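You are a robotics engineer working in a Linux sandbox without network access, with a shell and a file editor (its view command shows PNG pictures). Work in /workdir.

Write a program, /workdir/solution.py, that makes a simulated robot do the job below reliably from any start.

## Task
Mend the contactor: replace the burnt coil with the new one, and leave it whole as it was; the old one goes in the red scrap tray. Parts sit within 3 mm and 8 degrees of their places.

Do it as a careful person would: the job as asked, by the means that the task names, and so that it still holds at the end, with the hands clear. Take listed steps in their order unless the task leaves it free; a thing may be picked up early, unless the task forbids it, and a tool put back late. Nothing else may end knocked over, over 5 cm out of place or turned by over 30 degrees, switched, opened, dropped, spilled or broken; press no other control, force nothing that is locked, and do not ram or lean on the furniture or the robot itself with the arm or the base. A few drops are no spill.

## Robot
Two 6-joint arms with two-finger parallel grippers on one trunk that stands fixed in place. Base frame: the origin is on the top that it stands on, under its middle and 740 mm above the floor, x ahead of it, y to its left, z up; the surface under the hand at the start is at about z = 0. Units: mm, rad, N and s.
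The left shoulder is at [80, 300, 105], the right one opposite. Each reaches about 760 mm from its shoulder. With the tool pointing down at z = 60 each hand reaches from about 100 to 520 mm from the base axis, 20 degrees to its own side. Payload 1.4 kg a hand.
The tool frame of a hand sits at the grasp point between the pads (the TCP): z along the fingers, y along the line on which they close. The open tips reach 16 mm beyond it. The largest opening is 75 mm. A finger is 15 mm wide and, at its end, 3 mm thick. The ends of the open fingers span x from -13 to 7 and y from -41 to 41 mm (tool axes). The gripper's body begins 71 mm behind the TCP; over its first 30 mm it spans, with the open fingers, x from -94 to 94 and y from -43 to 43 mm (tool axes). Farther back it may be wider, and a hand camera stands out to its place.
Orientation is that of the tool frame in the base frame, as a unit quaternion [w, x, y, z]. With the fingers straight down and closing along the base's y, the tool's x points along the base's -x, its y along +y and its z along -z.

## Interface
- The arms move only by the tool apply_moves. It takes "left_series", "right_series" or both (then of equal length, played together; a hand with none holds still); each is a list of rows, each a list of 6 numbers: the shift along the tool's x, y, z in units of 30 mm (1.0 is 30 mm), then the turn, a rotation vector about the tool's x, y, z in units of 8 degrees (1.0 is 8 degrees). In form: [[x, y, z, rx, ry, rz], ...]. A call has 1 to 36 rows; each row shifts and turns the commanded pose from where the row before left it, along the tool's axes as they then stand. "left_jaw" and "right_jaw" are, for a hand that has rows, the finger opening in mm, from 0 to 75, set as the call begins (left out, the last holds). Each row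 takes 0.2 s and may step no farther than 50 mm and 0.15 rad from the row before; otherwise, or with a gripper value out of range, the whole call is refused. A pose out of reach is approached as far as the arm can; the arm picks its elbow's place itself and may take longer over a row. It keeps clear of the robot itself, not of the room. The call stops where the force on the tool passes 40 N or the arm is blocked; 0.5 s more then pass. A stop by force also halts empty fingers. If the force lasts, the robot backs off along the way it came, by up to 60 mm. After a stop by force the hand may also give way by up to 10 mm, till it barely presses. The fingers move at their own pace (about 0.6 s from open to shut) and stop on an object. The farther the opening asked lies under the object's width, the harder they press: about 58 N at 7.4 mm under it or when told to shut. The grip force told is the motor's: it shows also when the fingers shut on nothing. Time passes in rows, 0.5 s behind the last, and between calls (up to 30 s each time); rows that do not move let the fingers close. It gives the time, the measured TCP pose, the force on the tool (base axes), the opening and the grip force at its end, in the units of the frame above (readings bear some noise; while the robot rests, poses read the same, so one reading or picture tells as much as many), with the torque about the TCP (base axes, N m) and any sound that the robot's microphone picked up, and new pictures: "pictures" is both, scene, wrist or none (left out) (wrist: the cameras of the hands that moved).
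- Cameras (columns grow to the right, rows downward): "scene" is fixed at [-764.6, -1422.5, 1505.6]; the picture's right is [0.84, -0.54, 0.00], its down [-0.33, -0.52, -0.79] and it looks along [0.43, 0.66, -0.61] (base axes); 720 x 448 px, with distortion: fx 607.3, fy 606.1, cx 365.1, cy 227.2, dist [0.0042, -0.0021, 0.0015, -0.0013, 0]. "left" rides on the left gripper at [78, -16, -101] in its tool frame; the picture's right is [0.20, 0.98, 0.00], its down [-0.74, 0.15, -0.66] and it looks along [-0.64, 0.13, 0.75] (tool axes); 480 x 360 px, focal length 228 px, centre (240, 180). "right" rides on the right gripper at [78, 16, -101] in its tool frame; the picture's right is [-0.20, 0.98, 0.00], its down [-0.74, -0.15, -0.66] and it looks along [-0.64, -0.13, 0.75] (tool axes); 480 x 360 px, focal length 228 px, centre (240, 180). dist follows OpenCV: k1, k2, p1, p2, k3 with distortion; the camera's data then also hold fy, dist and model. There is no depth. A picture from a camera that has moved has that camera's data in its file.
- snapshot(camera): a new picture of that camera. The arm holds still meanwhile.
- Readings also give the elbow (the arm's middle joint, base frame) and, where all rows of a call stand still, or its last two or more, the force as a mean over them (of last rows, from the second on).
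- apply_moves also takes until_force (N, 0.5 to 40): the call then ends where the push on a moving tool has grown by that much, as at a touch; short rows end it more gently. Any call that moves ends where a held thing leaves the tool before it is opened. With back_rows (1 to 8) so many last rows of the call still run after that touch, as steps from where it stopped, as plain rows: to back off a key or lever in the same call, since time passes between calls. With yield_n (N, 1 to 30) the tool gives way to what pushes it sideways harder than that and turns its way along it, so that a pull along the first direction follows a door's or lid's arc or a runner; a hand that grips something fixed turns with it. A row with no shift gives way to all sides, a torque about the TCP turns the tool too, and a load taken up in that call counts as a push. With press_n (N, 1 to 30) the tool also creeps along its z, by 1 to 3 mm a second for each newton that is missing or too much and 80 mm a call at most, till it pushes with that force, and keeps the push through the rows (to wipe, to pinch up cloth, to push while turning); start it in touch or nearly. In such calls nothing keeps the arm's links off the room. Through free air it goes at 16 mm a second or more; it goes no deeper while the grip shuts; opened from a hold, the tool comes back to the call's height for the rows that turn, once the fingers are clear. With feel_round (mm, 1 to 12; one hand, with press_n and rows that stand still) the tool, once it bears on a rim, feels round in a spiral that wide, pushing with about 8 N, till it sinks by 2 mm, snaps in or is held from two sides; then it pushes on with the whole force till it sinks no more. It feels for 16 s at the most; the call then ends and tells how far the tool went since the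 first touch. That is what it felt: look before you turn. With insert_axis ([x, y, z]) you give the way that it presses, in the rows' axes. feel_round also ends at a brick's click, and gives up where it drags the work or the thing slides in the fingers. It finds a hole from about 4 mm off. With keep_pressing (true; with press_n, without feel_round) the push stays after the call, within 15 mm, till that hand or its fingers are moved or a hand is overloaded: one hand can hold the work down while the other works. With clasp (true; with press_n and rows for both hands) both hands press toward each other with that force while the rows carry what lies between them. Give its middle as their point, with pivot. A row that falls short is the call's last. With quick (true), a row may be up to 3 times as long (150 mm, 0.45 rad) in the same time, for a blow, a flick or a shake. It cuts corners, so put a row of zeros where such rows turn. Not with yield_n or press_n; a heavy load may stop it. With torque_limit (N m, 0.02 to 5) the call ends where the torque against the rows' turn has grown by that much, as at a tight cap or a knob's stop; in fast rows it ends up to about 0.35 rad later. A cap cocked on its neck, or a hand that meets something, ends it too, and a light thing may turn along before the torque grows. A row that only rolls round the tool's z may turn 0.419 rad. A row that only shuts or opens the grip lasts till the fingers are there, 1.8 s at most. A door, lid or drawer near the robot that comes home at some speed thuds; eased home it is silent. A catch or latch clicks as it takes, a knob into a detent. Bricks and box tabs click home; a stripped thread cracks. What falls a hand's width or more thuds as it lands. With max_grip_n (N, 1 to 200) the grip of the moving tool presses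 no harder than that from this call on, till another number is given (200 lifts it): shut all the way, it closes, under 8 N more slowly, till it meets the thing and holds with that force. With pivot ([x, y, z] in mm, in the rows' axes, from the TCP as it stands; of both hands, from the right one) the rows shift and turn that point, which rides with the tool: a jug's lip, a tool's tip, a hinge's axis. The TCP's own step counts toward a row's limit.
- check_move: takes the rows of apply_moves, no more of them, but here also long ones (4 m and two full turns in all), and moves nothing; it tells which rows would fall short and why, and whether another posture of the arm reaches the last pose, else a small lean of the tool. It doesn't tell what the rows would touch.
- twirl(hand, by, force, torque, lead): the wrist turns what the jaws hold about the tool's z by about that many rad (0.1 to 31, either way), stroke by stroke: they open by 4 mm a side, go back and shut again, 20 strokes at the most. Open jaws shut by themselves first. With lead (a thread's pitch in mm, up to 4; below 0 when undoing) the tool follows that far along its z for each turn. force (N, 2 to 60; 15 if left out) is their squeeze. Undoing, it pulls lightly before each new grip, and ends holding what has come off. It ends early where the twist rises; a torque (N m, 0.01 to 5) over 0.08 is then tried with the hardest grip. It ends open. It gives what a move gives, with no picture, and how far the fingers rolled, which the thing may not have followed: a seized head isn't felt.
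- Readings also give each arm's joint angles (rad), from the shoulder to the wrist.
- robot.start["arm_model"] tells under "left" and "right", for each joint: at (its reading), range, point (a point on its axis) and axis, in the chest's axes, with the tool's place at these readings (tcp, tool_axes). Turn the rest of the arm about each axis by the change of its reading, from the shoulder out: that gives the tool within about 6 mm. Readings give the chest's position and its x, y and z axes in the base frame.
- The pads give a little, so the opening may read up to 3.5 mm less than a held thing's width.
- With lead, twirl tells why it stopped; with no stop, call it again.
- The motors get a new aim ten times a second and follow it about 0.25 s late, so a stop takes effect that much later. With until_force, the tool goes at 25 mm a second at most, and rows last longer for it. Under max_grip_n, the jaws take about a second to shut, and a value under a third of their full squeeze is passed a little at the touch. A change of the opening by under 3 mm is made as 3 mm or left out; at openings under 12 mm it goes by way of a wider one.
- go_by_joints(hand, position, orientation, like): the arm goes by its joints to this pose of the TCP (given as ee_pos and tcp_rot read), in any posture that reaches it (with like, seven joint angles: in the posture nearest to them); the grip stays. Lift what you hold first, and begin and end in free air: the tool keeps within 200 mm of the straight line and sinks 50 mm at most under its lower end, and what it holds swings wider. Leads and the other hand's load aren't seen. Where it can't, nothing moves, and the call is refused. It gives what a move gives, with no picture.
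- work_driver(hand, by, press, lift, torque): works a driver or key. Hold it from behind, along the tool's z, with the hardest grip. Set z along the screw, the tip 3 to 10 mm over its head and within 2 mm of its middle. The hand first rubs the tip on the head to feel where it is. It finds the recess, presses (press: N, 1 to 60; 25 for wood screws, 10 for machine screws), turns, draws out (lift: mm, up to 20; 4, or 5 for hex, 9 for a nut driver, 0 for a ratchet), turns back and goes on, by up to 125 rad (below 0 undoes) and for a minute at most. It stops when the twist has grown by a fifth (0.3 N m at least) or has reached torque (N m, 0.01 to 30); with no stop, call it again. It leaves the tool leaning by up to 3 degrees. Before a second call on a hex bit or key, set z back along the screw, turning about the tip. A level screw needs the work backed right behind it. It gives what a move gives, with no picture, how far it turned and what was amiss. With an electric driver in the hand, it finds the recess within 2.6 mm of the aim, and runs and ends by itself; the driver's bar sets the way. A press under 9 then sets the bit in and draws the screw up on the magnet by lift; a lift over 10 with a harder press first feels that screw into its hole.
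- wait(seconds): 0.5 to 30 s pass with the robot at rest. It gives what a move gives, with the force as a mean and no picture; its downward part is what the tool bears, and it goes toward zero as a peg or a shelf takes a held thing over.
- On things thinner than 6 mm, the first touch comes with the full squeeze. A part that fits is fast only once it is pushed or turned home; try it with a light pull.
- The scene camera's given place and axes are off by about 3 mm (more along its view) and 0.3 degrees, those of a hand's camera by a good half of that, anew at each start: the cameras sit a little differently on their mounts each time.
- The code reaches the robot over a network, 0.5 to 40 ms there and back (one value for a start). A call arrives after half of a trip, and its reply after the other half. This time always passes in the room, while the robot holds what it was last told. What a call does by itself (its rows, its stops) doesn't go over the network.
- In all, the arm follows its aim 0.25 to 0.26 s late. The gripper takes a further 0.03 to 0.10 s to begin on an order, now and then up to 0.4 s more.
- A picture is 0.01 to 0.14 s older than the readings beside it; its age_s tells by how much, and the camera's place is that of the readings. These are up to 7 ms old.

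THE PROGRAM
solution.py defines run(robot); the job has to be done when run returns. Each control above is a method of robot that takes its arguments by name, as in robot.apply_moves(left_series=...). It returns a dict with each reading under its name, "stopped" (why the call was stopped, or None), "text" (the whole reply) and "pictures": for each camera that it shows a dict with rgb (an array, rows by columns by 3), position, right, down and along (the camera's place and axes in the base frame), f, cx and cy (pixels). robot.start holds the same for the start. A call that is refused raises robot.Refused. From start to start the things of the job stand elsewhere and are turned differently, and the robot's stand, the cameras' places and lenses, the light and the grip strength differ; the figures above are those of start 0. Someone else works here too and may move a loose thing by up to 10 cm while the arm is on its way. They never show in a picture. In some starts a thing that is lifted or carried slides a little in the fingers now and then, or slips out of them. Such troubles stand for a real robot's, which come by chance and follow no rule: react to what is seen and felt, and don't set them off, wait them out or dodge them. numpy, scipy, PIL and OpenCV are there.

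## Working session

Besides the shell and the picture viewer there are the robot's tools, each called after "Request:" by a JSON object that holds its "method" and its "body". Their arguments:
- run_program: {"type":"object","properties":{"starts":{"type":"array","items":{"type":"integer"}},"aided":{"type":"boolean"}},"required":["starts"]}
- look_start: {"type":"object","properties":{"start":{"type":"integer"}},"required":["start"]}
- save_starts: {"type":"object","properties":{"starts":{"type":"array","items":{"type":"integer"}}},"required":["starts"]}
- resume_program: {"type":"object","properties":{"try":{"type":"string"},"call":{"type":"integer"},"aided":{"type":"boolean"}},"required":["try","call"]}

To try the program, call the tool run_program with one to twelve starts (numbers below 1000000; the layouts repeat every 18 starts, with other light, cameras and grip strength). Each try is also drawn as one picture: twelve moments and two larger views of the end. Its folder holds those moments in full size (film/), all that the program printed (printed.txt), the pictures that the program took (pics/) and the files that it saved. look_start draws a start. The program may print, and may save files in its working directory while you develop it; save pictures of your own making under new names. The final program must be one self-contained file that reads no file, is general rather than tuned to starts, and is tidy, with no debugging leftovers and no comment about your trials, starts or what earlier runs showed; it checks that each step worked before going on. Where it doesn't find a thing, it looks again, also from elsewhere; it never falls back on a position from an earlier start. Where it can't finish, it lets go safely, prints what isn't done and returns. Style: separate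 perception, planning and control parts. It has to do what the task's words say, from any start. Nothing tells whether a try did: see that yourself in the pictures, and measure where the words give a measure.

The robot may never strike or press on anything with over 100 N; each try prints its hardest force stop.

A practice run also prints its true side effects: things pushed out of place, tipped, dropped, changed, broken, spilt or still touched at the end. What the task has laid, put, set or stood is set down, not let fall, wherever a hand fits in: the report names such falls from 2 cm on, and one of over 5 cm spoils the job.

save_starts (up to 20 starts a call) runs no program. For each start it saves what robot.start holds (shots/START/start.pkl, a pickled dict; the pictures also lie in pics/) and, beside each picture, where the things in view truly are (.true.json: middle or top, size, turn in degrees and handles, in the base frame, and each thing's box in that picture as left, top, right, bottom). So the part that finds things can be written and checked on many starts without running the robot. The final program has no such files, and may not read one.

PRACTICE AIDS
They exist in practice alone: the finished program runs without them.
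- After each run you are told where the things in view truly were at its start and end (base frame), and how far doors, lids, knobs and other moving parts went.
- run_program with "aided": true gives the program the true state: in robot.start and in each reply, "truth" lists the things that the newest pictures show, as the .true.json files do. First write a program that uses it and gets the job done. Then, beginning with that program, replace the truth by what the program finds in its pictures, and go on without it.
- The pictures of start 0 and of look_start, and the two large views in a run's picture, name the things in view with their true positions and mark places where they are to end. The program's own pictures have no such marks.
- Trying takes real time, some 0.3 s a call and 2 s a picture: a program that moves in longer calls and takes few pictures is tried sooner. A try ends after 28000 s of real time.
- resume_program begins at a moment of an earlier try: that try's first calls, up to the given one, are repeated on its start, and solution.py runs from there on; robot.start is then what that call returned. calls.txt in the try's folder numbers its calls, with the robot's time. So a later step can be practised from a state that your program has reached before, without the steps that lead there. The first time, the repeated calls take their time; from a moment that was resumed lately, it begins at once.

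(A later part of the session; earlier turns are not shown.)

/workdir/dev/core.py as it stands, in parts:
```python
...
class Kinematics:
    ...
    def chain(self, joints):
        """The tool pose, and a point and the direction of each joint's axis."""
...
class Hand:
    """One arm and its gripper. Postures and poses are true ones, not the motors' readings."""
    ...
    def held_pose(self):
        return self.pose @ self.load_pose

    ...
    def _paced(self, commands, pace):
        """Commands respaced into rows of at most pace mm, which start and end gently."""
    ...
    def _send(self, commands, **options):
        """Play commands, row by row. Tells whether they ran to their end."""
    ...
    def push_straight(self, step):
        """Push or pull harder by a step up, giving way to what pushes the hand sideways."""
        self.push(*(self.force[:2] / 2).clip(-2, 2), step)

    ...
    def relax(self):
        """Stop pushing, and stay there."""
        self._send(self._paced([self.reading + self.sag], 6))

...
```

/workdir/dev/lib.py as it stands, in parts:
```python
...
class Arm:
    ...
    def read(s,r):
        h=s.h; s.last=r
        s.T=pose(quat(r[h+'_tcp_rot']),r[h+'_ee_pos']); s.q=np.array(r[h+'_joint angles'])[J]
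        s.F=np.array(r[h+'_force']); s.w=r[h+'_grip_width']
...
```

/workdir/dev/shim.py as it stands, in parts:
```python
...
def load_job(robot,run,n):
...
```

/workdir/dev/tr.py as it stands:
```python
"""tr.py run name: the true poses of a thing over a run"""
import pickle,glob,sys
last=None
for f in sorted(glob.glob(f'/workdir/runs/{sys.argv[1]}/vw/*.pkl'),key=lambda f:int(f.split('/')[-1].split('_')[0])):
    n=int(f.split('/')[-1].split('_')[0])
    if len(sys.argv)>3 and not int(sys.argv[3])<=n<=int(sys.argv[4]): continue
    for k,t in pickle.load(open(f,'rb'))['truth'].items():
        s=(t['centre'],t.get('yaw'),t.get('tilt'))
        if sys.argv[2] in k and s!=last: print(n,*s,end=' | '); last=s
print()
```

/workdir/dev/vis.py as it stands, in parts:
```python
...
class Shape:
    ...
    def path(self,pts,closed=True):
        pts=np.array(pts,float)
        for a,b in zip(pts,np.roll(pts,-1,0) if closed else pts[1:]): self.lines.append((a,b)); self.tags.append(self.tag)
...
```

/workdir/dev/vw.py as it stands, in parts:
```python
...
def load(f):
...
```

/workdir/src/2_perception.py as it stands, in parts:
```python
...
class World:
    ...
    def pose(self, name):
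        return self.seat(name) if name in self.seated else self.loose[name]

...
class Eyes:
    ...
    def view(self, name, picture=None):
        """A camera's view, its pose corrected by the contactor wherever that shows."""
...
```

View /tmp/v.png

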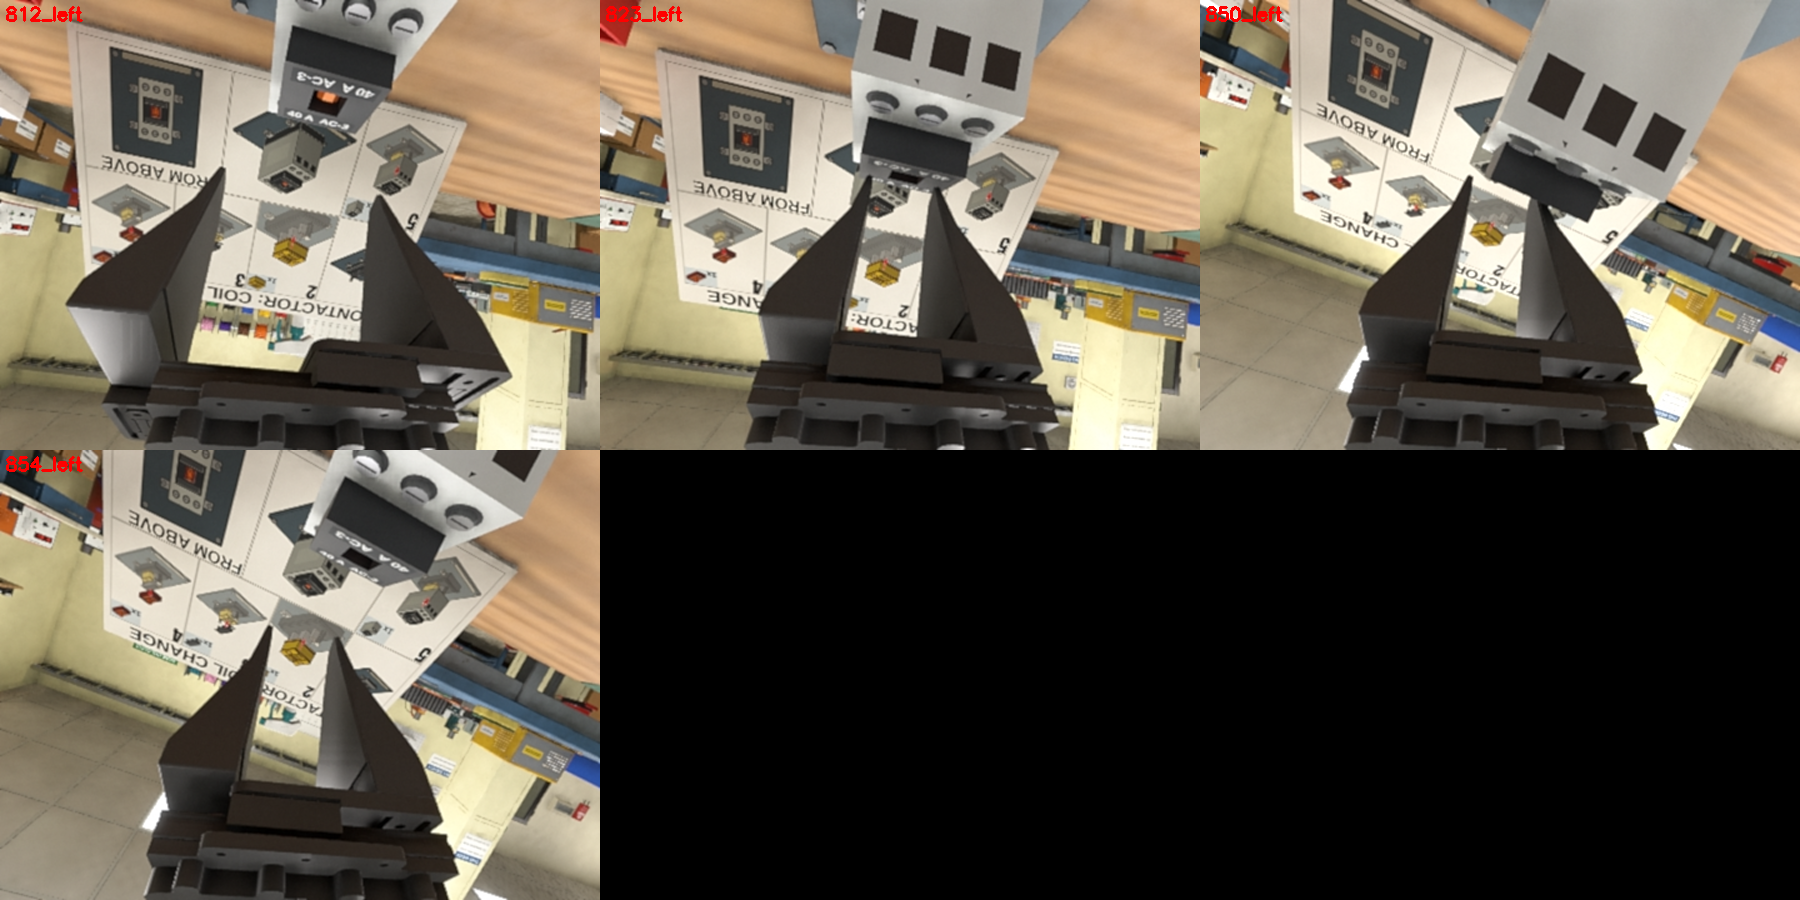

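```bash
cd /workdir/dev; cat > t.py <<'E'
import pickle,glob,sys,re,os
for d in sorted(glob.glob('/workdir/runs/02[3-8]_start*')):
    last={};first={}
    fs=sorted(glob.glob(d+'/vw/*.pkl'),key=lambda f:int(f.split('/')[-1].split('_')[0]))
    if '028_start76' in d: fs=[f for f in fs if int(f.split('/')[-1].split('_')[0])<810]
    log=open(d+'/log.txt').read()
    m=re.findall(r'\[ *(\d+) t.*F\[([^\]]*)\].*HEARD snap',log)
    n=int(m[-1][0]) if m else 810
    for f in fs:
        if int(f.split('/')[-1].split('_')[0])>n: break
        for k,t in pickle.load(open(f,'rb'))['truth'].items():
            last[k]=t; first.setdefault(k,t)
    if not m and '028_start76' not in d: continue
    c=first['contactor cover']
    s=''
    for k in ('new coil','steel armature','contact carrier','contactor cover'):
        t=last[k]; s+=f" | {t['centre'][0]-c['centre'][0]:2.0f} {t['centre'][1]-c['centre'][1]:2.0f} {t['centre'][2]:3.0f} y{(t['yaw']-c['yaw']+90)%360-90:4.0f} t{t['tilt']}"
    print(d[-11:],s,m[-1][1] if m else 'NONE')
E
python t.py
```

```text
/023_start0  | -1  0  46 y   0 t0 | -1  0  67 y   0 t0 | -1  0  91 y   0 t0 |  0  0  71 y   0 t0 -1.9 -2.9 12.6
023_start10  | -1  0  46 y 180 t0 | -1  0  67 y   0 t0 |  0  0  91 y   0 t0 |  1  0  71 y   0 t0 -2.6 -3.6 14.2
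023_start13  | -1  0  46 y   0 t0 | -1  0  67 y   0 t0 |  0  0  91 y   0 t0 |  0  0  71 y   0 t0 -2.8 -3.3 13.5
023_start14  |  0  1  46 y   0 t0 | -1  0  67 y   0 t0 |  0  0  91 y 180 t0 |  0  1  71 y   0 t0 -0.2 -1.9 13.9
023_start15  |  1 -1  46 y 180 t0 |  0 -1  67 y   0 t0 |  0  0  91 y   0 t0 |  0  0  71 y   0 t1 -0.5  6.4 14.1
023_start17  |  0  1  46 y 180 t0 |  0  1  67 y   0 t0 | -1  1  91 y   0 t0 |  0  0  71 y   0 t1 -2.1  0.3 12.5
/023_start3  |  0  0  46 y   1 t0 |  1  0  67 y   1 t0 |  0  0  91 y   0 t0 |  1  0  71 y   0 t0 -3.6 -1.6 17.2
/023_start5  | -1  0  46 y 180 t0 | -1  0  67 y   0 t0 | -1  0  91 y   0 t0 |  0  0  71 y   0 t1 -2.7  5.4 15.4
/023_start6  | -1  0  46 y   0 t0 | -1  0  67 y   0 t0 |  0  1  91 y   0 t0 |  0  0  71 y   0 t0 -3.7 -3.9 16.3
/023_start8  |  0 -1  46 y 180 t0 |  0 -1  67 y   0 t0 | -1 -1  91 y   0 t0 |  0  0  71 y   0 t1  0.5 -0.8 12.1
/024_start1  | -1  0  46 y   0 t0 | -1  1  67 y   0 t0 |  0  0  91 y   0 t0 |  1  0  71 y   0 t0 -2.7 -3.1 12.5
024_start11  |  0 -1  46 y 181 t0 |  0  0  67 y   0 t0 | -1  0  91 y   0 t0 |  0  0  71 y   0 t0 -1.4  3.9 12.2
024_start12  | -1  0  46 y   0 t0 | -1  1  67 y   0 t0 | -2  1  91 y   1 t0 |  0  0  71 y   0 t0  2.   1.5 12.4
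024_start13  |  0  0  46 y   0 t0 |  0  0  67 y   0 t0 |  0  0  91 y   0 t0 |  0 -1  71 y   0 t0 -4.7 -2.5 16.2
024_start14  |  0  1  46 y 180 t0 |  0  0  67 y   0 t0 |  0  1  91 y   0 t0 |  0  1  71 y   0 t0 -1.4 -1.7 10.8
024_start16  | -1  0  46 y 180 t0 | -1 -1  67 y   0 t0 |  0 -1  91 y   0 t0 |  0  0  71 y   0 t0 -0.1  4.3 13.9
/024_start2  |  1 -1  46 y 180 t0 |  1  0  67 y   0 t0 | 73 -140  20 y  47 t0 |  1  1  72 y   1 t2 -8.9 -1.4 17.1
/024_start3  |  0  0  46 y   0 t0 | -1  0  67 y   0 t0 |  0  0  91 y   0 t0 |  1  0  71 y  -1 t1 -4.1 -3.5 16.4
/024_start4  |  0  0  46 y 180 t0 | -1  0  67 y   0 t0 | -1  0  91 y   0 t0 |  1  0  71 y   0 t1 -6.1 -3.1 16.1
/024_start7  | -1  0  46 y 180 t0 | -1  0  67 y   0 t0 | -1  0  91 y   0 t0 |  0  1  71 y   0 t0 -1.7  2.6 14.7
/024_start8  |  0 -1  46 y 180 t0 |  0 -1  67 y   0 t0 |  0 -1  91 y   0 t0 |  1  0  71 y   0 t0  0.8 -0.9 10.9
/024_start9  |  0  0  46 y  -1 t0 | -1  0  67 y   0 t0 | -1  0  91 y   0 t0 |  1  0  71 y   0 t0 -3.1 -3.4 13.4
/025_start0  |  0  0  46 y   1 t0 |  0  0  67 y   0 t0 |  0  0  91 y   0 t0 |  1  0  71 y   0 t0 -1.2 -3.3 12.4
025_start10  |  0  0  46 y 179 t0 | -1 -1  67 y   0 t0 |  0 -1  91 y   0 t0 |  0  0  71 y   0 t0 -3.3 -1.2 16.5
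025_start15  |  0 -1  46 y 180 t0 |  0  0  67 y   0 t0 |  0 -1  91 y   0 t0 |  0  0  71 y   0 t0 -0.7  2.4 15. 
025_start17  |  0  0  46 y   0 t0 |  0  1  67 y   0 t0 |  0  1  91 y   0 t0 |  0  1  71 y   0 t0 -0.8  1.  14.5
/025_start2  |  0  0  46 y 180 t0 |  0  0  67 y   0 t0 |  0  0  91 y   0 t0 |  1  0  71 y   0 t0 -1.6 -2.1 13.7
025_start20  | -1  0  46 y 180 t0 | -1  0  67 y   0 t0 |  0  0  91 y   0 t0 |  1  0  71 y   0 t0 -3.4 -1.8 14.6
025_start25  | -1 -1  46 y 180 t0 | -1 -1  67 y   0 t0 | -1  0  91 y   0 t0 |  0  0  71 y   0 t0 -1.4  3.3 11.7
025_start29  |  0 -1  46 y 180 t0 |  0 -1  67 y   0 t0 |  0  0  91 y   0 t0 |  0  0  71 y   0 t1 -1.3  5.8 11.2
025_start32  | -1  0  46 y   0 t0 |  0  0  67 y   0 t0 |  0  0  91 y   0 t0 |  0  1  71 y   0 t0  0.  -1.3 13. 
025_start53  |  1  0  46 y 180 t0 |  0  0  67 y   0 t0 |  0  1  91 y   0 t0 |  0  1  71 y   0 t0 -2.2  1.  15.7
/025_start6  |  0  0  46 y 180 t180 |  0  0  67 y   0 t0 |  0  1  91 y   0 t0 |  1  0  71 y   0 t0 -7.4 -0.4 22.3
026_start19  |  0  0  46 y   0 t0 |  0  0  67 y   0 t0 |  0  0  91 y   0 t0 |  0  0  71 y   0 t0 -2.2 -1.6 10.7
026_start21  | -1  1  46 y   0 t0 | -1  1  67 y   0 t0 |  0  0  91 y   0 t0 |  0  0  71 y   0 t0 -3.3  0.5 17.3
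026_start22  |  1 -1  46 y 180 t0 |  1 -1  67 y   0 t0 |  0  0  91 y   0 t0 |  0  0  71 y   0 t1 -2.7 -1.5 16.9
026_start23  |  0  0  46 y 180 t0 |  0  0  67 y   0 t0 | -1  0  91 y   0 t0 |  0  0  71 y   0 t0 -3.3  3.7 15.7
026_start27  |  1  0  46 y   0 t180 | -1  1  74 y   0 t1 | -142 33  20 y -61 t0 | 29 297  44 y   1 t0 -0.2 -4.2 10.5
026_start34  | -1 -1  46 y   0 t0 |  0  0  67 y   0 t0 |  0  0  91 y   0 t0 |  0  0  71 y   0 t0 -2.2  4.8 14.8
026_start36  |  0 -1  46 y   0 t0 |  1 -1  67 y   0 t0 |  1 -1  91 y   0 t0 |  1  0  71 y   0 t0 -1.3 -2.1 12.9
026_start50  |  0  0  46 y 180 t0 | -1  0  67 y 180 t0 |  0  0  91 y   0 t0 |  0  1  71 y   0 t0  0.  -1.3 13.5
027_start54  |  0  0  46 y   1 t0 | -1  0  67 y   0 t0 | -1 -1  91 y   0 t0 |  1  0  71 y   0 t0 -3.6 -1.6 19. 
027_start55  |  0  0  46 y 181 t0 |  0  0  67 y   0 t0 |  0  1  91 y   0 t0 |  1  0  71 y   0 t0 -1.5 -4.3 14.6
027_start58  |  0 -1  46 y 180 t0 |  0 -1  67 y   0 t0 | -1  0  91 y   0 t0 |  1  0  71 y   0 t1 -2.  -4.6 12. 
027_start59  |  0  0  46 y 180 t0 |  0  0  67 y   0 t0 |  0  0  91 y   0 t0 |  1  0  71 y   0 t0 -3.5  0.3 15.7
027_start61  | -1  0  46 y 180 t0 | -1  0  67 y   0 t0 |  0  0  91 y   0 t0 |  0  0  71 y   0 t0 -2.4  2.  12.7
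027_start62  |  0  0  46 y 180 t0 |  0 -1  67 y   0 t0 |  0  0  91 y   0 t0 |  1  0  71 y   0 t0 -2.9 -0.3 12.9
027_start65  |  0 -1  46 y 181 t0 | -1  0  67 y   0 t0 |  0 -2  91 y   1 t0 |  0  0  71 y   0 t1 -3.6  1.6 15.3
027_start68  |  0  0  46 y 180 t0 | -1  0  67 y   0 t0 |  0  1  91 y   0 t0 | -1  1  71 y   0 t1 -1.3 -1.5 18.1
027_start69  |  0  0  46 y   0 t0 |  0  0  67 y   0 t0 | -1  0  91 y   0 t0 |  0  0  71 y   0 t0 -1.3  3.7 13.9
027_start70  |  0  0  46 y 180 t0 |  0 -1  67 y   0 t0 | -1 -1  91 y   0 t0 |  1  0  71 y   0 t1 -3.1  3.5 14.8
027_start71  |  1  0  46 y 180 t0 |  1  1  67 y   0 t0 |  1  1  91 y   0 t0 |  0  1  71 y   0 t0 -3.1 -1.5 14.8
028_start72  |  0  0  46 y   0 t0 |  0  0  67 y 180 t0 |  0  0  91 y   0 t0 |  0  0  71 y   0 t0 -1.4 -1.3 15.3
028_start73  |  0  0  46 y   0 t0 |  1  0  67 y   0 t0 |  1  0  91 y   0 t0 |  1  0  71 y   0 t0 -1.6 -1.1 12.2
028_start74  | -1  0  46 y 180 t0 |  0  0  67 y   0 t0 |  0  0  91 y   0 t0 |  0  0  71 y   0 t0 -3.6 -0.8 13.2
028_start75  |  0  0  46 y   1 t0 | -1  0  67 y   0 t0 | -1  0  91 y   0 t0 |  0  0  71 y   0 t0 -2.2 -0.4 13. 
028_start76  |  0  0  46 y   0 t0 |  0  0  67 y 180 t0 |  1  0  91 y   0 t0 |  0  0  71 y   0 t0 NONE
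028_start78  |  0  0  46 y 180 t0 |  0  0  67 y   0 t0 | -1  0  91 y   0 t0 |  1  0  71 y   0 t0 -1.6 -2.2 12.1
028_start80  | -133 52  15 y 148 t0 | -87 207  12 y  44 t0 | 154 -95  20 y -44 t0 | 45 -225  44 y 104 t0  1.2 -2.2 14.1
028_start81  |  0  0  46 y   0 t0 | -1  1  67 y   0 t0 |  0  1  91 y   0 t0 |  1  0  71 y   0 t1 -4.9 -2.1 19.9
028_start83  |  1  0  46 y 180 t0 |  1  0  67 y   0 t0 |  0  0  91 y   0 t0 |  0  0  71 y   0 t1 -2.8  3.3 17.9
028_start84  |  0  0  46 y   0 t0 |  0  0  67 y   0 t0 | -1  1  91 y 180 t0 |  1  0  71 y   0 t1 -3.3  0.9 15.4
028_start86  |  1  0  46 y 180 t0 |  0  0  67 y   0 t0 |  0  1  91 y   0 t0 |  0  0  71 y 180 t0 -2.  -2.4 15.4
028_start87  |  0 -1  46 y 180 t0 |  0  0  67 y   0 t0 |  0  0  91 y   0 t0 |  0  0  71 y   0 t0 -1.7  4.4 14.5
```

```bash
cd /workdir/dev; cat hooks.py | head -150; python - <<'E'
import pickle
f=open('/workdir/runs/028_start76/moves.pkl','rb')
try:
    x=pickle.load(f); print(type(x), len(x)); print(x if len(x)<12 else x[0])
except Exception as e: print(e)
E
```

```text
for _n in [n for n,v in vars(c.Job).items() if callable(v) and not n.startswith('_') and n not in('steps_left','offset','advance','work')]:
    hook(c.Job,_n,before=True)
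for _n in ('go','feel_down','set_down','grasp','release','rise'):
    if hasattr(c.Hand,_n): hook(c.Hand,_n,before=True)
_track=c.track
def track(view,shape,guess,doubt,others=(),*a,**k):
    m=_track(view,shape,guess,doubt,others,*a,**k); S.last=(view,shape,guess,m,others); return m
c.track=track
_upd=c.Calibration.update
def upd(self,J,tw,match):
    noise=c.inv(match.information+c.inv(c.scatter(1,300)))*1.3/match.quality**3+c.scatter(.0008,.12)
    mah=tw@np.linalg.solve(J@self.covariance@J.T+noise,tw)
    r=_upd(self,J,tw,match); S.upd=(tw,f'{r} mah {mah:.0f}/{300*match.quality**3+match.support/20:.0f} q0={match.quality:.2f}'); return r
c.Calibration.update=upd
def a_view(self,view,name,picture=None):
    w=self.world
    if w.contactor_found:
        b=w.contactor(); m=c.fit(view,b.shape,b.pose,c.scatter(.001,.1),w.bodies('contactor'),(1.5,))
        tw,ok=getattr(S,'upd',None) or (np.zeros(6),None); S.upd=None
        log(f'view {name} anchored={view.anchored} q={m.quality:.2f} n={m.support:.0f} innov {np.degrees(tw[:3])} {tw[3:]} {ok} C={desc(b.pose)}')
        overlay('view_'+name,view,[(b.shape,b.pose,w.bodies('contactor'))])
hook(c.Eyes,'view',a_view)
_locate=c.Search.locate
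def locate(self,seeds,hints=(),known=None):
    t0=time.process_time(); s=_locate(self,seeds,hints,known); shape=self.shape
    name=([n for n,v in c.SHAPES.items() if v is shape]+['contactor'])[0]
    r=np.ptp(seeds[:,0,3])/2; kind='fallen' if self.terrain else 'standing'
    log(f'locate {name} {kind} r{r:.0f} merit {s.merit:.1f} score {s.score:.2f} q {s.match.quality:.2f} n {s.match.support:.0f} {desc(s.match.pose)} up {s.match.pose[2,:3]}',err(name,s.match.pose) if name in c.SHAPES else '',f'{time.process_time()-t0:.1f}s')
    if s.merit>0: overlay(f'loc_{name}_{r:.0f}',self.views[-1],[(shape,s.match.pose,self.bodies)])
    return s
c.Search.locate=locate
_held=c.Eyes.measure_held
def measure_held(self,hand,view):
    before=hand.held_pose; g0=hand.gripped_at; r=_held(self,hand,view); shape=c.SHAPES[hand.load]
    _,_,_,m,others=S.last; T=hand.held_pose; slid='SLID' if hand.gripped_at is not g0 else ''; tw=c.twist_between(before,T,c.apply(before,shape.centre))
    rel=c.inv(self.world.calibration.contactor)@T
    log(f'held {hand.load} {r}{slid} q {m.quality:.2f} n {m.support:.0f} change {np.degrees(tw[:3])} {tw[3:]} rel {rel[:3,3]} {np.degrees(c.rotvec(rel[:3,:3]))}',err(hand.load,T))
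    keep=view.blockers; view.blockers=[b for b in keep if b.shape is not shape]
    overlay('held_'+hand.load,view,[(shape,T,others)]); view.blockers=keep
    return r
c.Eyes.measure_held=measure_held
def a_seated(self,r,name,view,*a,**k):
    view,shape,guess,m,others=S.last; rel=c.inv(guess)@m.pose
    log(f'sits {name} {r} q {m.quality:.2f} n {m.support:.0f} rel {rel[:3,3]} {np.degrees(c.rotvec(rel[:3,:3]))}',err(name,m.pose))
    overlay('seated_'+name,view,[(shape,m.pose,others)])
hook(c.Eyes,'sits',a_seated)
def a_refine(self,r,name,view):
    view,shape,guess,m,others=S.last; rel=c.inv(guess)@m.pose
    log(f'refine {name} q {m.quality:.2f} n {m.support:.0f} rel {rel[:3,3]} {np.degrees(c.rotvec(rel[:3,:3]))}',err(name,m.pose))
    overlay('refine_'+name,view,[(shape,m.pose,others)])
hook(c.Eyes,'refine',a_refine)
def a_bare(self,r,view,name,frame):
    shape=c.SHAPES[name]
    points=c.apply(frame,c.lattice(shape.low-15,shape.high+15,7))*(1,1,0)
    pixels=view.project(points[view.sees(points,self.world.bodies())])[0]
    column,row=pixels.round().astype(int).T
    log(f'bare {r} {(view.odds[c.BENCH,row,column]<-1.8).sum()}/{len(pixels)} of {len(points)}')
hook(c.Eyes,'bare',a_bare)
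def _plans(label):
    def wrap(f):
        def g(self,*a):
            t0=time.process_time(); plans=f(self,*a)
            log(f'{label} {[x for x in a if isinstance(x,str)]} {len(plans)} plans {time.process_time()-t0:.1f}s')
            for p in plans[:2]:
                log(f'  plan cost {p.cost:.1f} {p.hand.side} w{p.grip.width:.0f} grip-tilt {np.degrees(np.pi-c.slant(p.grip.pose)):.0f} {p.place} target {desc(p.target)}')
            return plans
        return g
    return wrap
c.Planner.transfers=_plans('transfers')(c.Planner.transfers)
c.Planner.unloadings=_plans('unloadings')(c.Planner.unloadings)
def a_feas(self,r,*a):
    if not r: log('NOT feasible')
hook(c.Job,'feasible',a_feas)
S.moves=[]
_send=c.Hand._send
def send(self,commands,**o):
    r0,c0=self.reading.copy(),self.command.copy()
    try: return _send(self,commands,**o)
    finally:
        S.moves.append(dict(n=S.n,side=self.side,r0=r0,c0=c0,cmds=np.array(commands),c1=self.command.copy(),r1=self.reading.copy(),opt=o,load=self.load,fr=getattr(self,'friction',np.zeros((2,6))).copy()))
        pickle.dump(S.moves,open('moves.pkl','wb'))
c.Hand._send=send
def a_init(self,r,*a): S.job=self
hook(c.Job,'__init__',a_init)
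for _n in ('nudge',): hook(c.Hand,_n,before=True)
_View=c.View.__init__
def vinit(self,picture,camera,blockers,*a):
    _View(self,picture,camera,blockers,*a); self.picture=picture
c.View.__init__=vinit
def keep_view(self,view,name,picture=None):
    os.makedirs('vw',exist_ok=True)
    pic={k:v for k,v in view.picture.items() if k!='rgb'}; pic['png']=cv2.imencode('.png',np.asarray(view.picture['rgb']))[1]
    pickle.dump(dict(pic=pic,camera=view.camera,blockers=[(np.array(b.shape.planes),b.shape.materials,b.pose,b.slack,[n for n,v in c.SHAPES.items() if v is b.shape]) for b in view.blockers],doubt=view.doubt,anchored=view.anchored,world=self.world,
        truth={k:t for k,(n,t) in S.truth.items() if n>=S.pic},gripped={k:h.gripped_at for k,h in self.hands.items()},C=S.C,hands={k:(h.pose,h.opening,h.load,h.load_pose) for k,h in self.hands.items()}),open(f'vw/{S.n:03d}_{name}.pkl','wb'))
hook(c.Eyes,'view',keep_view)

# ---- drops let in on purpose, for practice (dev/drops.json: {"start key": [[part, nth carrying call, share], ...]})
import json
_inner=c.Hand._send
S.drops=None; S.count={}
def dropping(self,commands,**o):
    if S.drops is None:
        S.drops=[]
        if os.path.exists('/workdir/dev/drops.json'):
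            cfg=json.load(open('/workdir/dev/drops.json'))
            rng=np.random.default_rng([cfg['seed'],int(abs(self.robot.start['pictures']['scene']['position'][0])*1000)])
            for _ in range(cfg['count']):
                S.drops.append([str(rng.choice(list(c.PARTS),p=cfg['p'])),int(rng.integers(1,3)),rng.random()])
            log('DROPS',S.drops)
    job=S.job
    if self.load and getattr(S,'carrying',0) and len(commands)>4 and not o:
        S.count[self.load]=S.count.get(self.load,0)+1
        for d in S.drops:
            if d[0]==self.load and d[1]<=S.count[self.load]:
                S.drops.remove(d); k=max(1,int(len(commands)*d[2]))
                _inner(self,commands[:k])
                log('INJECT drop',self.load,desc(self.held_pose))
                name,self.load=self.load,None
                _inner(self,[self.command]*3,**{f'{self.side}_jaw':float(min(75,self.load_width+12))})
                w=self.load_width; self.load=name
                return _inner(self,[self.command]*3,**{f'{self.side}_jaw':float(max(0,w-10))})
    return _inner(self,commands,**o)
c.Hand._send=dropping
_carry=c.Job.carry
def carry(self,*a):
    S.carrying=1
    try: return _carry(self,*a)
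    finally: S.carrying=0
c.Job.carry=carry
<class 'list'> 1722
{'n': 1, 'side': 'left', 'r0': array([0.009, 0.433, 1.337, 1.375, 1.562, 0.009]), 'c0': array([0.009, 0.433, 1.337, 1.375, 1.562, 0.009]), 'cmds': array([[ 8.99999947e-03,  4.45568059e-01,  1.28529773e+00,
         1.42111547e+00,  1.56200000e+00,  9.00000350e-03],
       [ 1.13415846e-02,  4.41580860e-01,  1.22284279e+00,
         1.48344599e+00,  1.55935468e+00,  1.87153420e-03],
       [ 3.37437356e-02,  3.40524280e-01,  1.30793570e+00,
         1.46435831e+00,  1.53537224e+00, -7.14597815e-02],
       [ 5.50207505e-02,  2.41573495e-01,  1.38854168e+00,
         1.45616698e+00,  1.51468432e+00, -1.49200989e-01],
       [ 7.62045188e-02,  1.43056363e-01,  1.46879441e+00,
         1.44801155e+00,  1.49408706e+00, -2.26601496e-01],
       [ 9.73001940e-02,  4.49489161e-02,  1.54871341e+00,
         1.43989003e+00,  1.47357546e+00, -3.03680131e-01],
       [ 1.18309958e-01, -5.27589907e-02,  1.62830694e+00,
         1.43180159e+00,  1.45314739e+00, -3.80444866e-01],
       [ 1.39238836e-01, -1.50090732e-01,  1.70759404e+00,
         1.42374428e+00,  1.43279796e+00, -4.56914064e-01],
       [ 1.60308032e-01, -2.47782336e-01,  1.78354357e+00,
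         1.42678124e+00,  1.41231210e+00, -5.33895951e-01],
       [ 1.81370430e-01, -3.44584039e-01,  1.84812184e+00,
         1.43912698e+00,  1.39183286e+00, -6.10852999e-01],
       [ 1.95190389e-01, -4.08099862e-01,  1.89049447e+00,
         1.44303428e+00,  1.37839553e+00, -6.61347877e-01],
       [ 2.02089751e-01, -4.39808975e-01,  1.91164822e+00,
         1.44498493e+00,  1.37168719e+00, -6.86556521e-01]]), 'c1': array([ 0.20208975, -0.43980897,  1.91164822,  1.44498493,  1.37168719,
       -0.68655652]), 'r1': array([ 0.197, -0.435,  1.902,  1.449,  1.381, -0.681]), 'opt': {}, 'load': None, 'fr': array([0.00453786, 0.00872665, 0.00872665, 0.00698132, 0.00698132,
       0.00663225])}
```

```bash
cd /workdir/dev; ls ../shots | head -30; cat > stiff.py <<'E'
import pickle,glob,re,numpy as np,core as c
np.set_printoptions(precision=2,suppress=True,linewidth=200)
rows=[]
for d in sorted(glob.glob('/workdir/runs/02[7-8]_start*')):
    moves={m['n']:m for m in pickle.load(open(d+'/moves.pkl','rb'))}
    mode=None; arms=None
    for line in open(d+'/log.txt'):
        if '> ' in line[:60] and '->' not in line:
            mode='snap' if '> snap' in line else 'unsnap' if '> unsnap' in line else None
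            n0=int(line[1:line.index(' t')])
        m=re.match(r'\[ *(\d+) t.*move (\w+).*F\[([^\]]*)\](.*)',line)
        if m and mode:
            n=int(m[1])
            if n>1000: break
            w,h=pickle.load(open(f'{d}/st/{n0}.pkl','rb')); h=h[m[2]]
            mv=moves[n]; F=np.array(m[3].split(),float)
            tool,p,a=h['arm'].chain(mv['r1'])
            foot=(tool@h['load_pose'])[:3,3]
            J=np.c_[np.cross(a,foot-p),a]   # tau = J @ wrench
            dq=mv['c1']-h['sag']-mv['r1']
            rows.append((d[-11:],mode,n0,n,np.linalg.inv(J),dq,F,'HEARD' in m[4],(tool@h['load_pose'])[:3,:3]))
pickle.dump(rows,open('/tmp/stiff.pkl','wb'))
A=np.vstack([r[4][:3]*r[5] for r in rows]); b=-np.concatenate([r[6] for r in rows])
K=np.linalg.lstsq(A,b,rcond=None)[0]; print(K/1000,'Nm/rad', (A@K-b).std(), len(rows))
last={}
for r in rows:
    if r[1]=='snap' and not (last.get((r[0],r[2])) or [0]*8)[7]: last[r[0],r[2]]=r
for r in last.values():
    w=r[4]@(K*r[5]); R=r[8]; f,t=R.T@w[:3],R.T@w[3:]
    print(r[0],r[3],r[7],'F',f,'T',t/1000,'centre of pressure',np.array([-t[1],t[0]])/f[2])
E
export OMP_NUM_THREADS=1 OPENBLAS_NUM_THREADS=1; python stiff.py
```

```text
0
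1
10
11
12
13
14
15
16
17
18
19
2
20
21
22
23
24
25
26
27
28
29
3
30
31
32
33
34
35
[ 9.06 67.74 48.69  8.09 15.67  2.13] Nm/rad 2.430997436086629 409
027_start54 382 True F [  2.45  -1.25 -16.08] T [-0.57 -0.08 -0.34] centre of pressure [-5.24 35.17]
027_start55 344 True F [ -0.91   1.79 -12.54] T [-1.07 -0.92 -0.24] centre of pressure [-73.54  85.5 ]
027_start58 401 False F [ 0.24  1.88 -1.57] T [-0.75  0.09 -0.42] centre of pressure [ 54.85 476.49]
027_start58 423 True F [  1.61   3.82 -13.85] T [-1.93  0.01 -1.65] centre of pressure [  0.4  139.45]
027_start59 306 True F [  0.51  -0.47 -13.6 ] T [ 0.57 -0.69  0.17] centre of pressure [-51.   -42.26]
027_start61 283 True F [ -0.02  -3.45 -13.1 ] T [ 1.55 -0.89  0.47] centre of pressure [ -68.13 -118.66]
027_start62 332 True F [  2.27   0.52 -13.04] T [-0.21 -0.56 -0.08] centre of pressure [-42.84  15.88]
027_start65 311 True F [  0.44  -2.23 -12.56] T [ 0.99 -0.89  0.29] centre of pressure [-70.64 -79.1 ]
027_start68 370 True F [  5.85  -0.75 -14.98] T [0.23 0.91 0.03] centre of pressure [ 60.51 -15.25]
027_start69 328 True F [ -0.53  -0.97 -12.73] T [ 0.59 -0.73  0.1 ] centre of pressure [-56.98 -46.6 ]
027_start70 540 True F [  1.15  -0.35 -13.01] T [ 0.63 -0.27  0.2 ] centre of pressure [-20.57 -48.75]
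027_start71 305 True F [  3.4    0.4  -13.06] T [0.11 0.25 0.07] centre of pressure [19.51 -8.39]
028_start72 315 True F [  1.24  -0.32 -13.18] T [-0.57 -0.47 -0.25] centre of pressure [-35.67  42.99]
028_start73 326 True F [ -0.78   2.06 -11.7 ] T [-1.13 -1.03 -0.36] centre of pressure [-87.83  96.69]
028_start74 270 True F [ -0.74   2.32 -12.75] T [-1.28 -1.25 -0.39] centre of pressure [-97.77 100.02]
028_start75 287 True F [  1.16  -0.21 -11.3 ] T [-0.61 -0.23 -0.28] centre of pressure [-20.19  54.  ]
028_start76 827 False F [ 0.29  3.97 -2.31] T [-1.4  -0.06 -0.77] centre of pressure [-27.3  604.11]
028_start76 857 False F [ 0.62  0.66 -1.1 ] T [-0.35  0.19 -0.36] centre of pressure [171.06 320.35]
028_start76 891 False F [ 1.55  2.05 -0.64] T [-0.71  0.53 -0.88] centre of pressure [ 823.26 1110.81]
028_start76 930 False F [-7.12 -6.02 -1.33] T [ 1.6  -0.03  3.91] centre of pressure [  -25.32 -1203.63]
028_start76 969 False F [-6.6  -6.05 -1.73] T [1.47 0.35 3.81] centre of pressure [ 203.75 -850.02]
028_start76 1000 False F [  5.86  -3.65 -27.12] T [-0.42 -3.12 -2.19] centre of pressure [-115.03   15.51]
028_start78 342 True F [ -0.08   1.25 -12.35] T [-0.83 -0.93 -0.26] centre of pressure [-74.92  67.34]
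028_start80 363 True F [ -0.79   0.32 -12.74] T [ 0.02 -0.92  0.02] centre of pressure [-72.26  -1.8 ]
028_start81 261 True F [  1.17   0.48 -18.01] T [-1.16 -0.66 -0.43] centre of pressure [-36.87  64.51]
028_start83 353 True F [  1.34  -0.46 -14.12] T [ 0.65 -0.15  0.12] centre of pressure [-10.81 -45.92]
028_start84 423 True F [  2.48   1.   -13.36] T [ 0.38 -0.49  0.36] centre of pressure [-36.76 -28.79]
028_start86 430 True F [  2.39  -0.48 -15.04] T [ 0.17 -0.66  0.04] centre of pressure [-43.68 -11.16]
028_start87 371 True F [ -0.59  -2.21 -12.34] T [ 1.05 -0.96  0.25] centre of pressure [-77.71 -85.45]
```

```bash
cd /workdir; cat > solution.py <<'E'
import sys; sys.path.insert(0,'/workdir/dev')
import shim, core as c, numpy as np, pickle
def run(robot):
    j = shim.load_job(robot,'028_start76',808)
    hand=j.hands['left']; data=[]
    rd=c.Hand._read
    def _read(self,reply):
        rd(self,reply); self.torque=np.array(reply['left_ft_torque'])
    c.Hand._read=_read
    def note(tag): 
        data.append((tag,hand.command.copy(),hand.reading.copy(),hand.force,hand.torque,hand.sag)); pickle.dump(data,open('data.pkl','wb'))
    K=np.array([80,80,80,10,10,10])*1000.
    hand.heard=''
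    hand.relax(); note('relax')
    for F in (6,10,14,18,22,26,30):
        tool,p,a=hand.arm.chain(hand.joints)
        foot=hand.held_pose[:3,3]
        tau=np.cross(a,foot-p)@(0,0,-F)
        hand._send(hand._paced([hand.reading+hand.sag+tau/K],8)); note(F)
        print(F,hand.force,hand.torque,hand.heard,hand.pose[:3,3].round(1))
        if F in (14,22,30) or hand.heard: j.eyes.view('left')
        if hand.heard: break
    hand.relax(); note('relax')
    j.eyes.view('left')
    for _ in range(10):
        hand.push_straight(-4); note('old')
    print(hand.force,hand.torque)
    hand.relax(); note('relax')
E
```

```text
(no output)
```

Request:
{"method": "resume_program", "body": {"try": "028_start76", "call": 808, "aided": true}}

```text
start 76: the program ran to its end; ended at 1892 s after 21 calls; force stops 0; side effects: ct cover is still touched; picture: runs/030_start76/film.png
truly, at the start (base frame, mm): new coil middle [272.0, 71.0, 15.0], turned 152.0 degrees; contactor cover middle [250.0, -100.0, 70.0], turned -90.0 degrees; red scrap tray top [270.0, -370.0, 3.0], turned -90.0 degrees; red scrap tray middle [270.0, -370.0, 20.0], turned -90.0 degrees; contactor leaflet middle [497.0, -126.0, 133.0], turned -89.0 degrees; parts box middle [570.0, -570.0, 25.0], turned -96.0 degrees
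truly, at the end (base frame, mm): contactor cover middle [250.0, -100.0, 70.0], turned -90.0 degrees; burnt coil middle [271.0, -371.0, 18.0], turned 178.0 degrees; red scrap tray top [270.0, -370.0, 3.0], turned -90.0 degrees; red scrap tray middle [270.0, -370.0, 20.0], turned -90.0 degrees; contactor leaflet middle [497.0, -126.0, 133.0], turned -89.0 degrees; parts box middle [570.0, -570.0, 25.0], turned -96.0 degrees
6 [0.5 1.2 2.7] [ 0.02  0.04 -0.03]  [249.4 -96.9  81.7]
10 [0.  0.6 6.5] [0.05 0.03 0.  ]  [248.1 -96.8  80.4]
14 [ 0.5  0.5 10.1] [ 0.02  0.03 -0.03]  [246.6 -97.8  79.7]
18 [ 0.1  1.4 13.2] [ 0.07 -0.01 -0.06]  [246.9 -96.3  79.1]
22 [ 0.1  6.7 17.8] [-1.13 -0.13 -0.65] snap [246.4 -95.6  78.2]
[-2.2  0.8 12.5] [0.27 0.45 0.25]
```

```bash
cd /workdir/dev; sh lg 030_start76 808 830 170; python tr.py 030_start76 cover; python - <<'E'
import pickle,numpy as np,core as c
np.set_printoptions(precision=2,suppress=True,linewidth=200)
w,h=pickle.load(open('/workdir/runs/028_start76/st/808.pkl','rb')); arm=h['left']['arm']; print(arm.limits.T)
for tag,cmd,r,F,T,sag in pickle.load(open('/workdir/runs/030_start76/data.pkl','rb')):
    tool,p,a=arm.chain(r); tau=-(np.cross(a,tool[:3,3]-p)@F/1000+a@T)
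    print(tag,'cmd',cmd,'dq',cmd-sag-r,'tau',tau,'F',F,'T',T)
E
```

```text
[809] move left 6r d=[-11.3 -3.36 -12.64] -> [ 239.8 -116.8 92.5] F[ 0. -0.9 -1. ] w57.8 g56.3 
[810] move left 7r d=[21.96 8.08 9.48] -> [ 238.5 -116.6 91. ] F[0.5 1.2 2.7] w57.8 g55.7 
[811] move left 6r d=[15.43 5.72 8.27] -> [ 237.4 -117.2 89.9] F[0. 0.6 6.5] w57.8 g55.8 
[812] move left 6r d=[15.2 5.68 8.25] -> [ 236.2 -117.7 88.7] F[ 0.5 0.5 10.1] w57.8 g55.8 
[813] view left a=True q=0.68 n=158 innov [-0.28 0.43 -0.51] [-1.24 -1.54 -1.47] True mah 9/129 q0=0.74
[814] move left 6r d=[14.51 4.56 7.72] -> [ 235. -117.8 87.8] F[ 0.1 1.4 13.2] w57.8 g56.4 
[815] move left 6r d=[13.75 5.11 9.18] -> [ 234.8 -117.1 85.9] F[ 0.1 6.7 17.8] w57.8 g56.1 HEARD snap 
[816] view left a=True q=0.64 n=162 innov [ 0.12 0.57 -0.52] [-0.09 1.04 -1.9 ] True mah 6/116 q0=0.71
[817] move left 19r d=[-72.77 -29.33 -44.78] -> [ 238.4 -117.2 90.9] F[ 0.2 3. -1.3] w57.8 g55.9 
[818] view left a=True q=0.84 n=164 innov [-0.35 -0.12 -0.21] [-0.66 -0.59 3.82] True mah 43/205 q0=0.87
[819] move left 4r d=[2.52 1.8 2.94] -> [ 238.5 -116.9 91. ] F[-0.2 -5.9 1.7] w57.8 g56.1 
[820] move left 4r d=[ 2.79 -1.7 3.06] -> [ 238.4 -117. 90.8] F[ 0.4 -2.5 1.5] w57.8 g56.2 
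[821] move left 4r d=[ 2.54 -0.94 3.2 ] -> [ 238.6 -116.8 90.6] F[-1.9 -4.5 4.6] w57.8 g56.3 
[822] move left 4r d=[ 3.43 -1.72 2.49] -> [ 238.2 -117.2 90.4] F[ 0.3 -1.7 6.1] w57.8 g55.8 
[823] move left 4r d=[ 2.56 -0.54 3.14] -> [ 238.2 -117.2 90.1] F[-0.4 -0.8 6.9] w57.8 g55.7 
[824] move left 4r d=[ 2.81 -0.1 2.88] -> [ 238.2 -117.2 89.9] F[-1.3 -0.1 9.7] w57.8 g55.9 
[825] move left 4r d=[3.14 0.24 2.55] -> [ 238.2 -117.2 89.6] F[-1.4 -0.3 10.7] w57.8 g56.1 
[826] move left 4r d=[3.18 0.13 2.53] -> [ 238.1 -117.3 89.6] F[-2.2 -0.1 11.5] w57.8 g55.5 
[827] move left 4r d=[3.47 0.23 2.26] -> [ 238.1 -117.3 89.3] F[-2.6 0.8 11.7] w57.8 g55.9 
[828] move left 4r d=[3.61 0.67 2.09] -> [ 238. -117.4 88.8] F[-2.2 0.8 12.5] w57.8 g56.0 
[829] move left 11r d=[-34.93 1.01 -26.08] -> [ 239.3 -116.7 90.9] F[ 1. -2.5 -2.8] w57.8 g55.9 
813 [250.0, -100.0, 71.0] -90.0 0 | 816 [250.0, -100.0, 70.0] -90.0 0 | 
[[-2.58 -1.54  0.03 -1.54  0.03 -2.06]
 [ 3.02  2.06  3.05  1.54  3.11  2.06]]
relax cmd [1.32 0.49 1.37 0.97 2.27 1.23] dq [-0.  0.  0. -0. -0.  0.] tau [-0.19 -0.45 -0.12  0.11  0.19 -0.01] F [ 0.  -0.9 -1. ] T [ 0.02  0.07 -0.03]
6 cmd [1.33 0.52 1.39 0.99 2.23 1.23] dq [ 0.    0.03  0.02  0.02 -0.04 -0.  ] tau [ 0.39  1.11  0.53 -0.13 -0.29  0.08] F [0.5 1.2 2.7] T [ 0.02  0.04 -0.03]
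10 cmd [1.33 0.55 1.4  1.   2.19 1.23] dq [-0.    0.05  0.03  0.03 -0.06  0.  ] tau [ 0.11  2.71  1.75  0.13 -0.46  0.04] F [0.  0.6 6.5] T [0.05 0.03 0.  ]
14 cmd [1.33 0.57 1.42 1.02 2.16 1.23] dq [-0.    0.07  0.05  0.04 -0.09 -0.  ] tau [ 0.27  4.29  2.91  0.38 -0.75  0.03] F [ 0.5  0.5 10.1] T [ 0.02  0.03 -0.03]
18 cmd [1.33 0.59 1.43 1.03 2.13 1.23] dq [ 0.    0.09  0.06  0.06 -0.12  0.  ] tau [ 0.23  5.56  3.55  0.26 -0.99  0.12] F [ 0.1  1.4 13.2] T [ 0.07 -0.01 -0.06]
22 cmd [1.33 0.61 1.44 1.04 2.1  1.23] dq [ 0.    0.11  0.08  0.07 -0.14  0.  ] tau [ 0.56  8.61  4.82  0.49 -1.27  0.03] F [ 0.1  6.7 17.8] T [-1.13 -0.13 -0.65]
relax cmd [1.33 0.5  1.37 0.98 2.25 1.23] dq [ 0.    0.    0.01 -0.01 -0.02 -0.  ] tau [ 0.4  -0.12 -0.62 -0.23 -0.04  0.  ] F [ 0.2  3.  -1.3] T [-0.46 -0.11 -0.22]
old cmd [1.33 0.5  1.39 0.96 2.25 1.23] dq [ 0.   -0.    0.03 -0.02 -0.02 -0.01] tau [-0.49 -0.24  0.85  0.31  0.09 -0.1 ] F [-0.2 -5.9  1.7] T [1.01 0.27 0.65]
old cmd [1.33 0.51 1.39 0.95 2.25 1.23] dq [ 0.    0.01  0.03 -0.03 -0.02 -0.  ] tau [ 0.4  -0.3   0.09 -0.34 -0.22 -0.01] F [ 0.4 -2.5  1.5] T [0.95 0.22 0.68]
old cmd [1.33 0.51 1.4  0.93 2.25 1.23] dq [ 0.    0.01  0.04 -0.04 -0.02 -0.  ] tau [-0.88  1.06  1.37  0.13  0.05 -0.15] F [-1.9 -4.5  4.6] T [0.93 0.27 0.72]
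old cmd [1.33 0.52 1.4  0.93 2.25 1.24] dq [ 0.01  0.02  0.04 -0.05 -0.02 -0.  ] tau [ 0.16  2.24  1.85  0.28 -0.12 -0.17] F [ 0.3 -1.7  6.1] T [0.3  0.44 0.34]
old cmd [1.33 0.53 1.41 0.91 2.25 1.24] dq [ 0.01  0.03  0.04 -0.06 -0.02 -0.  ] tau [-0.12  2.76  2.03  0.28 -0.09 -0.14] F [-0.4 -0.8  6.9] T [0.11 0.39 0.19]
old cmd [1.33 0.53 1.42 0.9  2.25 1.24] dq [ 0.    0.03  0.05 -0.07 -0.02  0.  ] tau [-0.21  3.81  2.52  0.08 -0.19 -0.16] F [-1.3 -0.1  9.7] T [0.23 0.47 0.35]
old cmd [1.34 0.53 1.43 0.89 2.25 1.24] dq [ 0.    0.04  0.05 -0.08 -0.03  0.  ] tau [-0.32  4.07  2.7   0.02 -0.35 -0.02] F [-1.4 -0.3 10.7] T [0.42 0.4  0.32]
old cmd [1.34 0.54 1.44 0.87 2.25 1.24] dq [ 0.    0.05  0.06 -0.08 -0.03  0.  ] tau [-0.64  4.43  2.87 -0.01 -0.25 -0.02] F [-2.2 -0.1 11.5] T [0.39 0.45 0.3 ]
old cmd [1.34 0.54 1.45 0.86 2.25 1.24] dq [ 0.    0.05  0.06 -0.09 -0.04  0.  ] tau [-0.59  4.42  2.63 -0.27 -0.39  0.05] F [-2.6  0.8 11.7] T [0.48 0.37 0.35]
old cmd [1.34 0.54 1.47 0.85 2.25 1.25] dq [ 0.    0.05  0.07 -0.09 -0.05  0.  ] tau [-0.53  4.96  3.09 -0.01 -0.38 -0.02] F [-2.2  0.8 12.5] T [0.27 0.45 0.25]
relax cmd [1.34 0.49 1.4  0.94 2.3  1.24] dq [ 0.    0.    0.   -0.   -0.01  0.  ] tau [ 0.18 -1.54 -0.57  0.06  0.05  0.03] F [ 1.  -2.5 -2.8] T [ 0.4  -0.02  0.21]
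```

```bash
cd /workdir/dev; export OMP_NUM_THREADS=1 OPENBLAS_NUM_THREADS=1; cat ed.py; cat dry.py; python dry.py 4
```

```text
G,P,L,C,J=['/workdir/src/'+n for n in ('1_geometry.py','2_perception.py','3_planning.py','4_control.py','5_job.py')]
H='/workdir/dev/hooks.py'
def sub(p,a,b,n=1):
    s=open(p).read(); assert s.count(a)>=1,(p,a); assert n!=1 or s.count(a)==1,(p,a,s.count(a)); open(p,'w').write(s.replace(a,b))
def span(p,a,b,new):
    s=open(p).read(); assert s.count(a)==1,(a,s.count(a)); i=s.index(a); j=s.index(b,i+1) if b else len(s); open(p,'w').write(s[:i]+new+s[j:])
"""plan a whole job without the robot, from the state after the survey"""
import pickle,sys,glob,time,numpy as np
import core as c
from core import *
from routeck import state
tot=[]
for L in map(int,sys.argv[1:]):
    run=[d for d in sorted(glob.glob('/workdir/runs/02[3-9]*')) if int(d.split('start')[1])%18==L][-1].split('/')[-1]
    w,H=next(s for s in (state(run,n) for n in range(6,40)) if not s[0].lost); P=Planner(w,H); j=Job.__new__(Job); j.world=w; out=[]; t0=time.time()
    def setj(h,q): h.reading=q-w.calibration.joint_errors(h.side)
    for k in range(14):
        if not j.steps_left(): break
        for h in H.values(): setj(h,P.rest(h)); h.load=None
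        name,place=j.steps_left()[0]; plans=P.transfers(name,place); p=plans[0]; h=p.hand
        fr,src=w.pose(name),w.place_of(name); lift=P.lift(name,fr,src)
        setj(h,h.arm.solve(raised(fr@p.grip.pose,lift))[0]); h.load,h.load_pose,h.opening=name,inv(p.grip.pose),p.grip.width; w.forget(name)
        up=PARTS[name].gates[0]+3 if p.place=='contactor' else P.lift(name,p.target,p.place)
        path=P.route(h,h.arm.solve(raised(p.target@p.grip.pose,up))[0]); Z=h.arm.tool(path)[:,:3,3]
        over=Z[:,2].max()-Z[[0,-1],2].max(); ln=np.linalg.norm(np.diff(Z,axis=0),axis=1).sum(); tot.append((over,ln))
        out.append(f'{name[-7:-3]}{h.side[0].upper()} c{p.cost:.0f} +{over:.0f} l{ln:.0f}'+(f' ({p.target[0,3]:.0f},{p.target[1,3]:.0f})' if p.place=='bench' else ''))
        if p.place=='contactor': w.seated+=(name,)
        else: w.put(name,p.target)
    print(L,' | '.join(out),f'{time.time()-t0:.0f}s',flush=True)
print(np.mean(tot,0),np.max(tot,0),len(tot))Traceback (most recent call last):
  File "/workdir/dev/dry.py", line 9, in <module>
    w,H=next(s for s in (state(run,n) for n in range(6,40)) if not s[0].lost); P=Planner(w,H); j=Job.__new__(Job); j.world=w; out=[]; t0=time.time()
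        ~~~~^^^^^^^^^^^^^^^^^^^^^^^^^^^^^^^^^^^^^^^^^^^^^^^^^^^^^^^^^^^^^^^^^
  File "/workdir/dev/dry.py", line 9, in <genexpr>
    w,H=next(s for s in (state(run,n) for n in range(6,40)) if not s[0].lost); P=Planner(w,H); j=Job.__new__(Job); j.world=w; out=[]; t0=time.time()
                        ^^^^^^^^^^^^^^^^^^^^^^^^^^^^^^^^^^^
  File "/workdir/dev/dry.py", line 9, in <genexpr>
    w,H=next(s for s in (state(run,n) for n in range(6,40)) if not s[0].lost); P=Planner(w,H); j=Job.__new__(Job); j.world=w; out=[]; t0=time.time()
                         ~~~~~^^^^^^^
  File "/workdir/dev/routeck.py", line 6, in state
    world,hands=pickle.load(open(f'/workdir/runs/{run}/st/{n}.pkl','rb')); H={}
                            ~~~~^^^^^^^^^^^^^^^^^^^^^^^^^^^^^^^^^^^^^^^^
FileNotFoundError: [Errno 2] No such file or directory: '/workdir/runs/029_start76/st/6.pkl'
```

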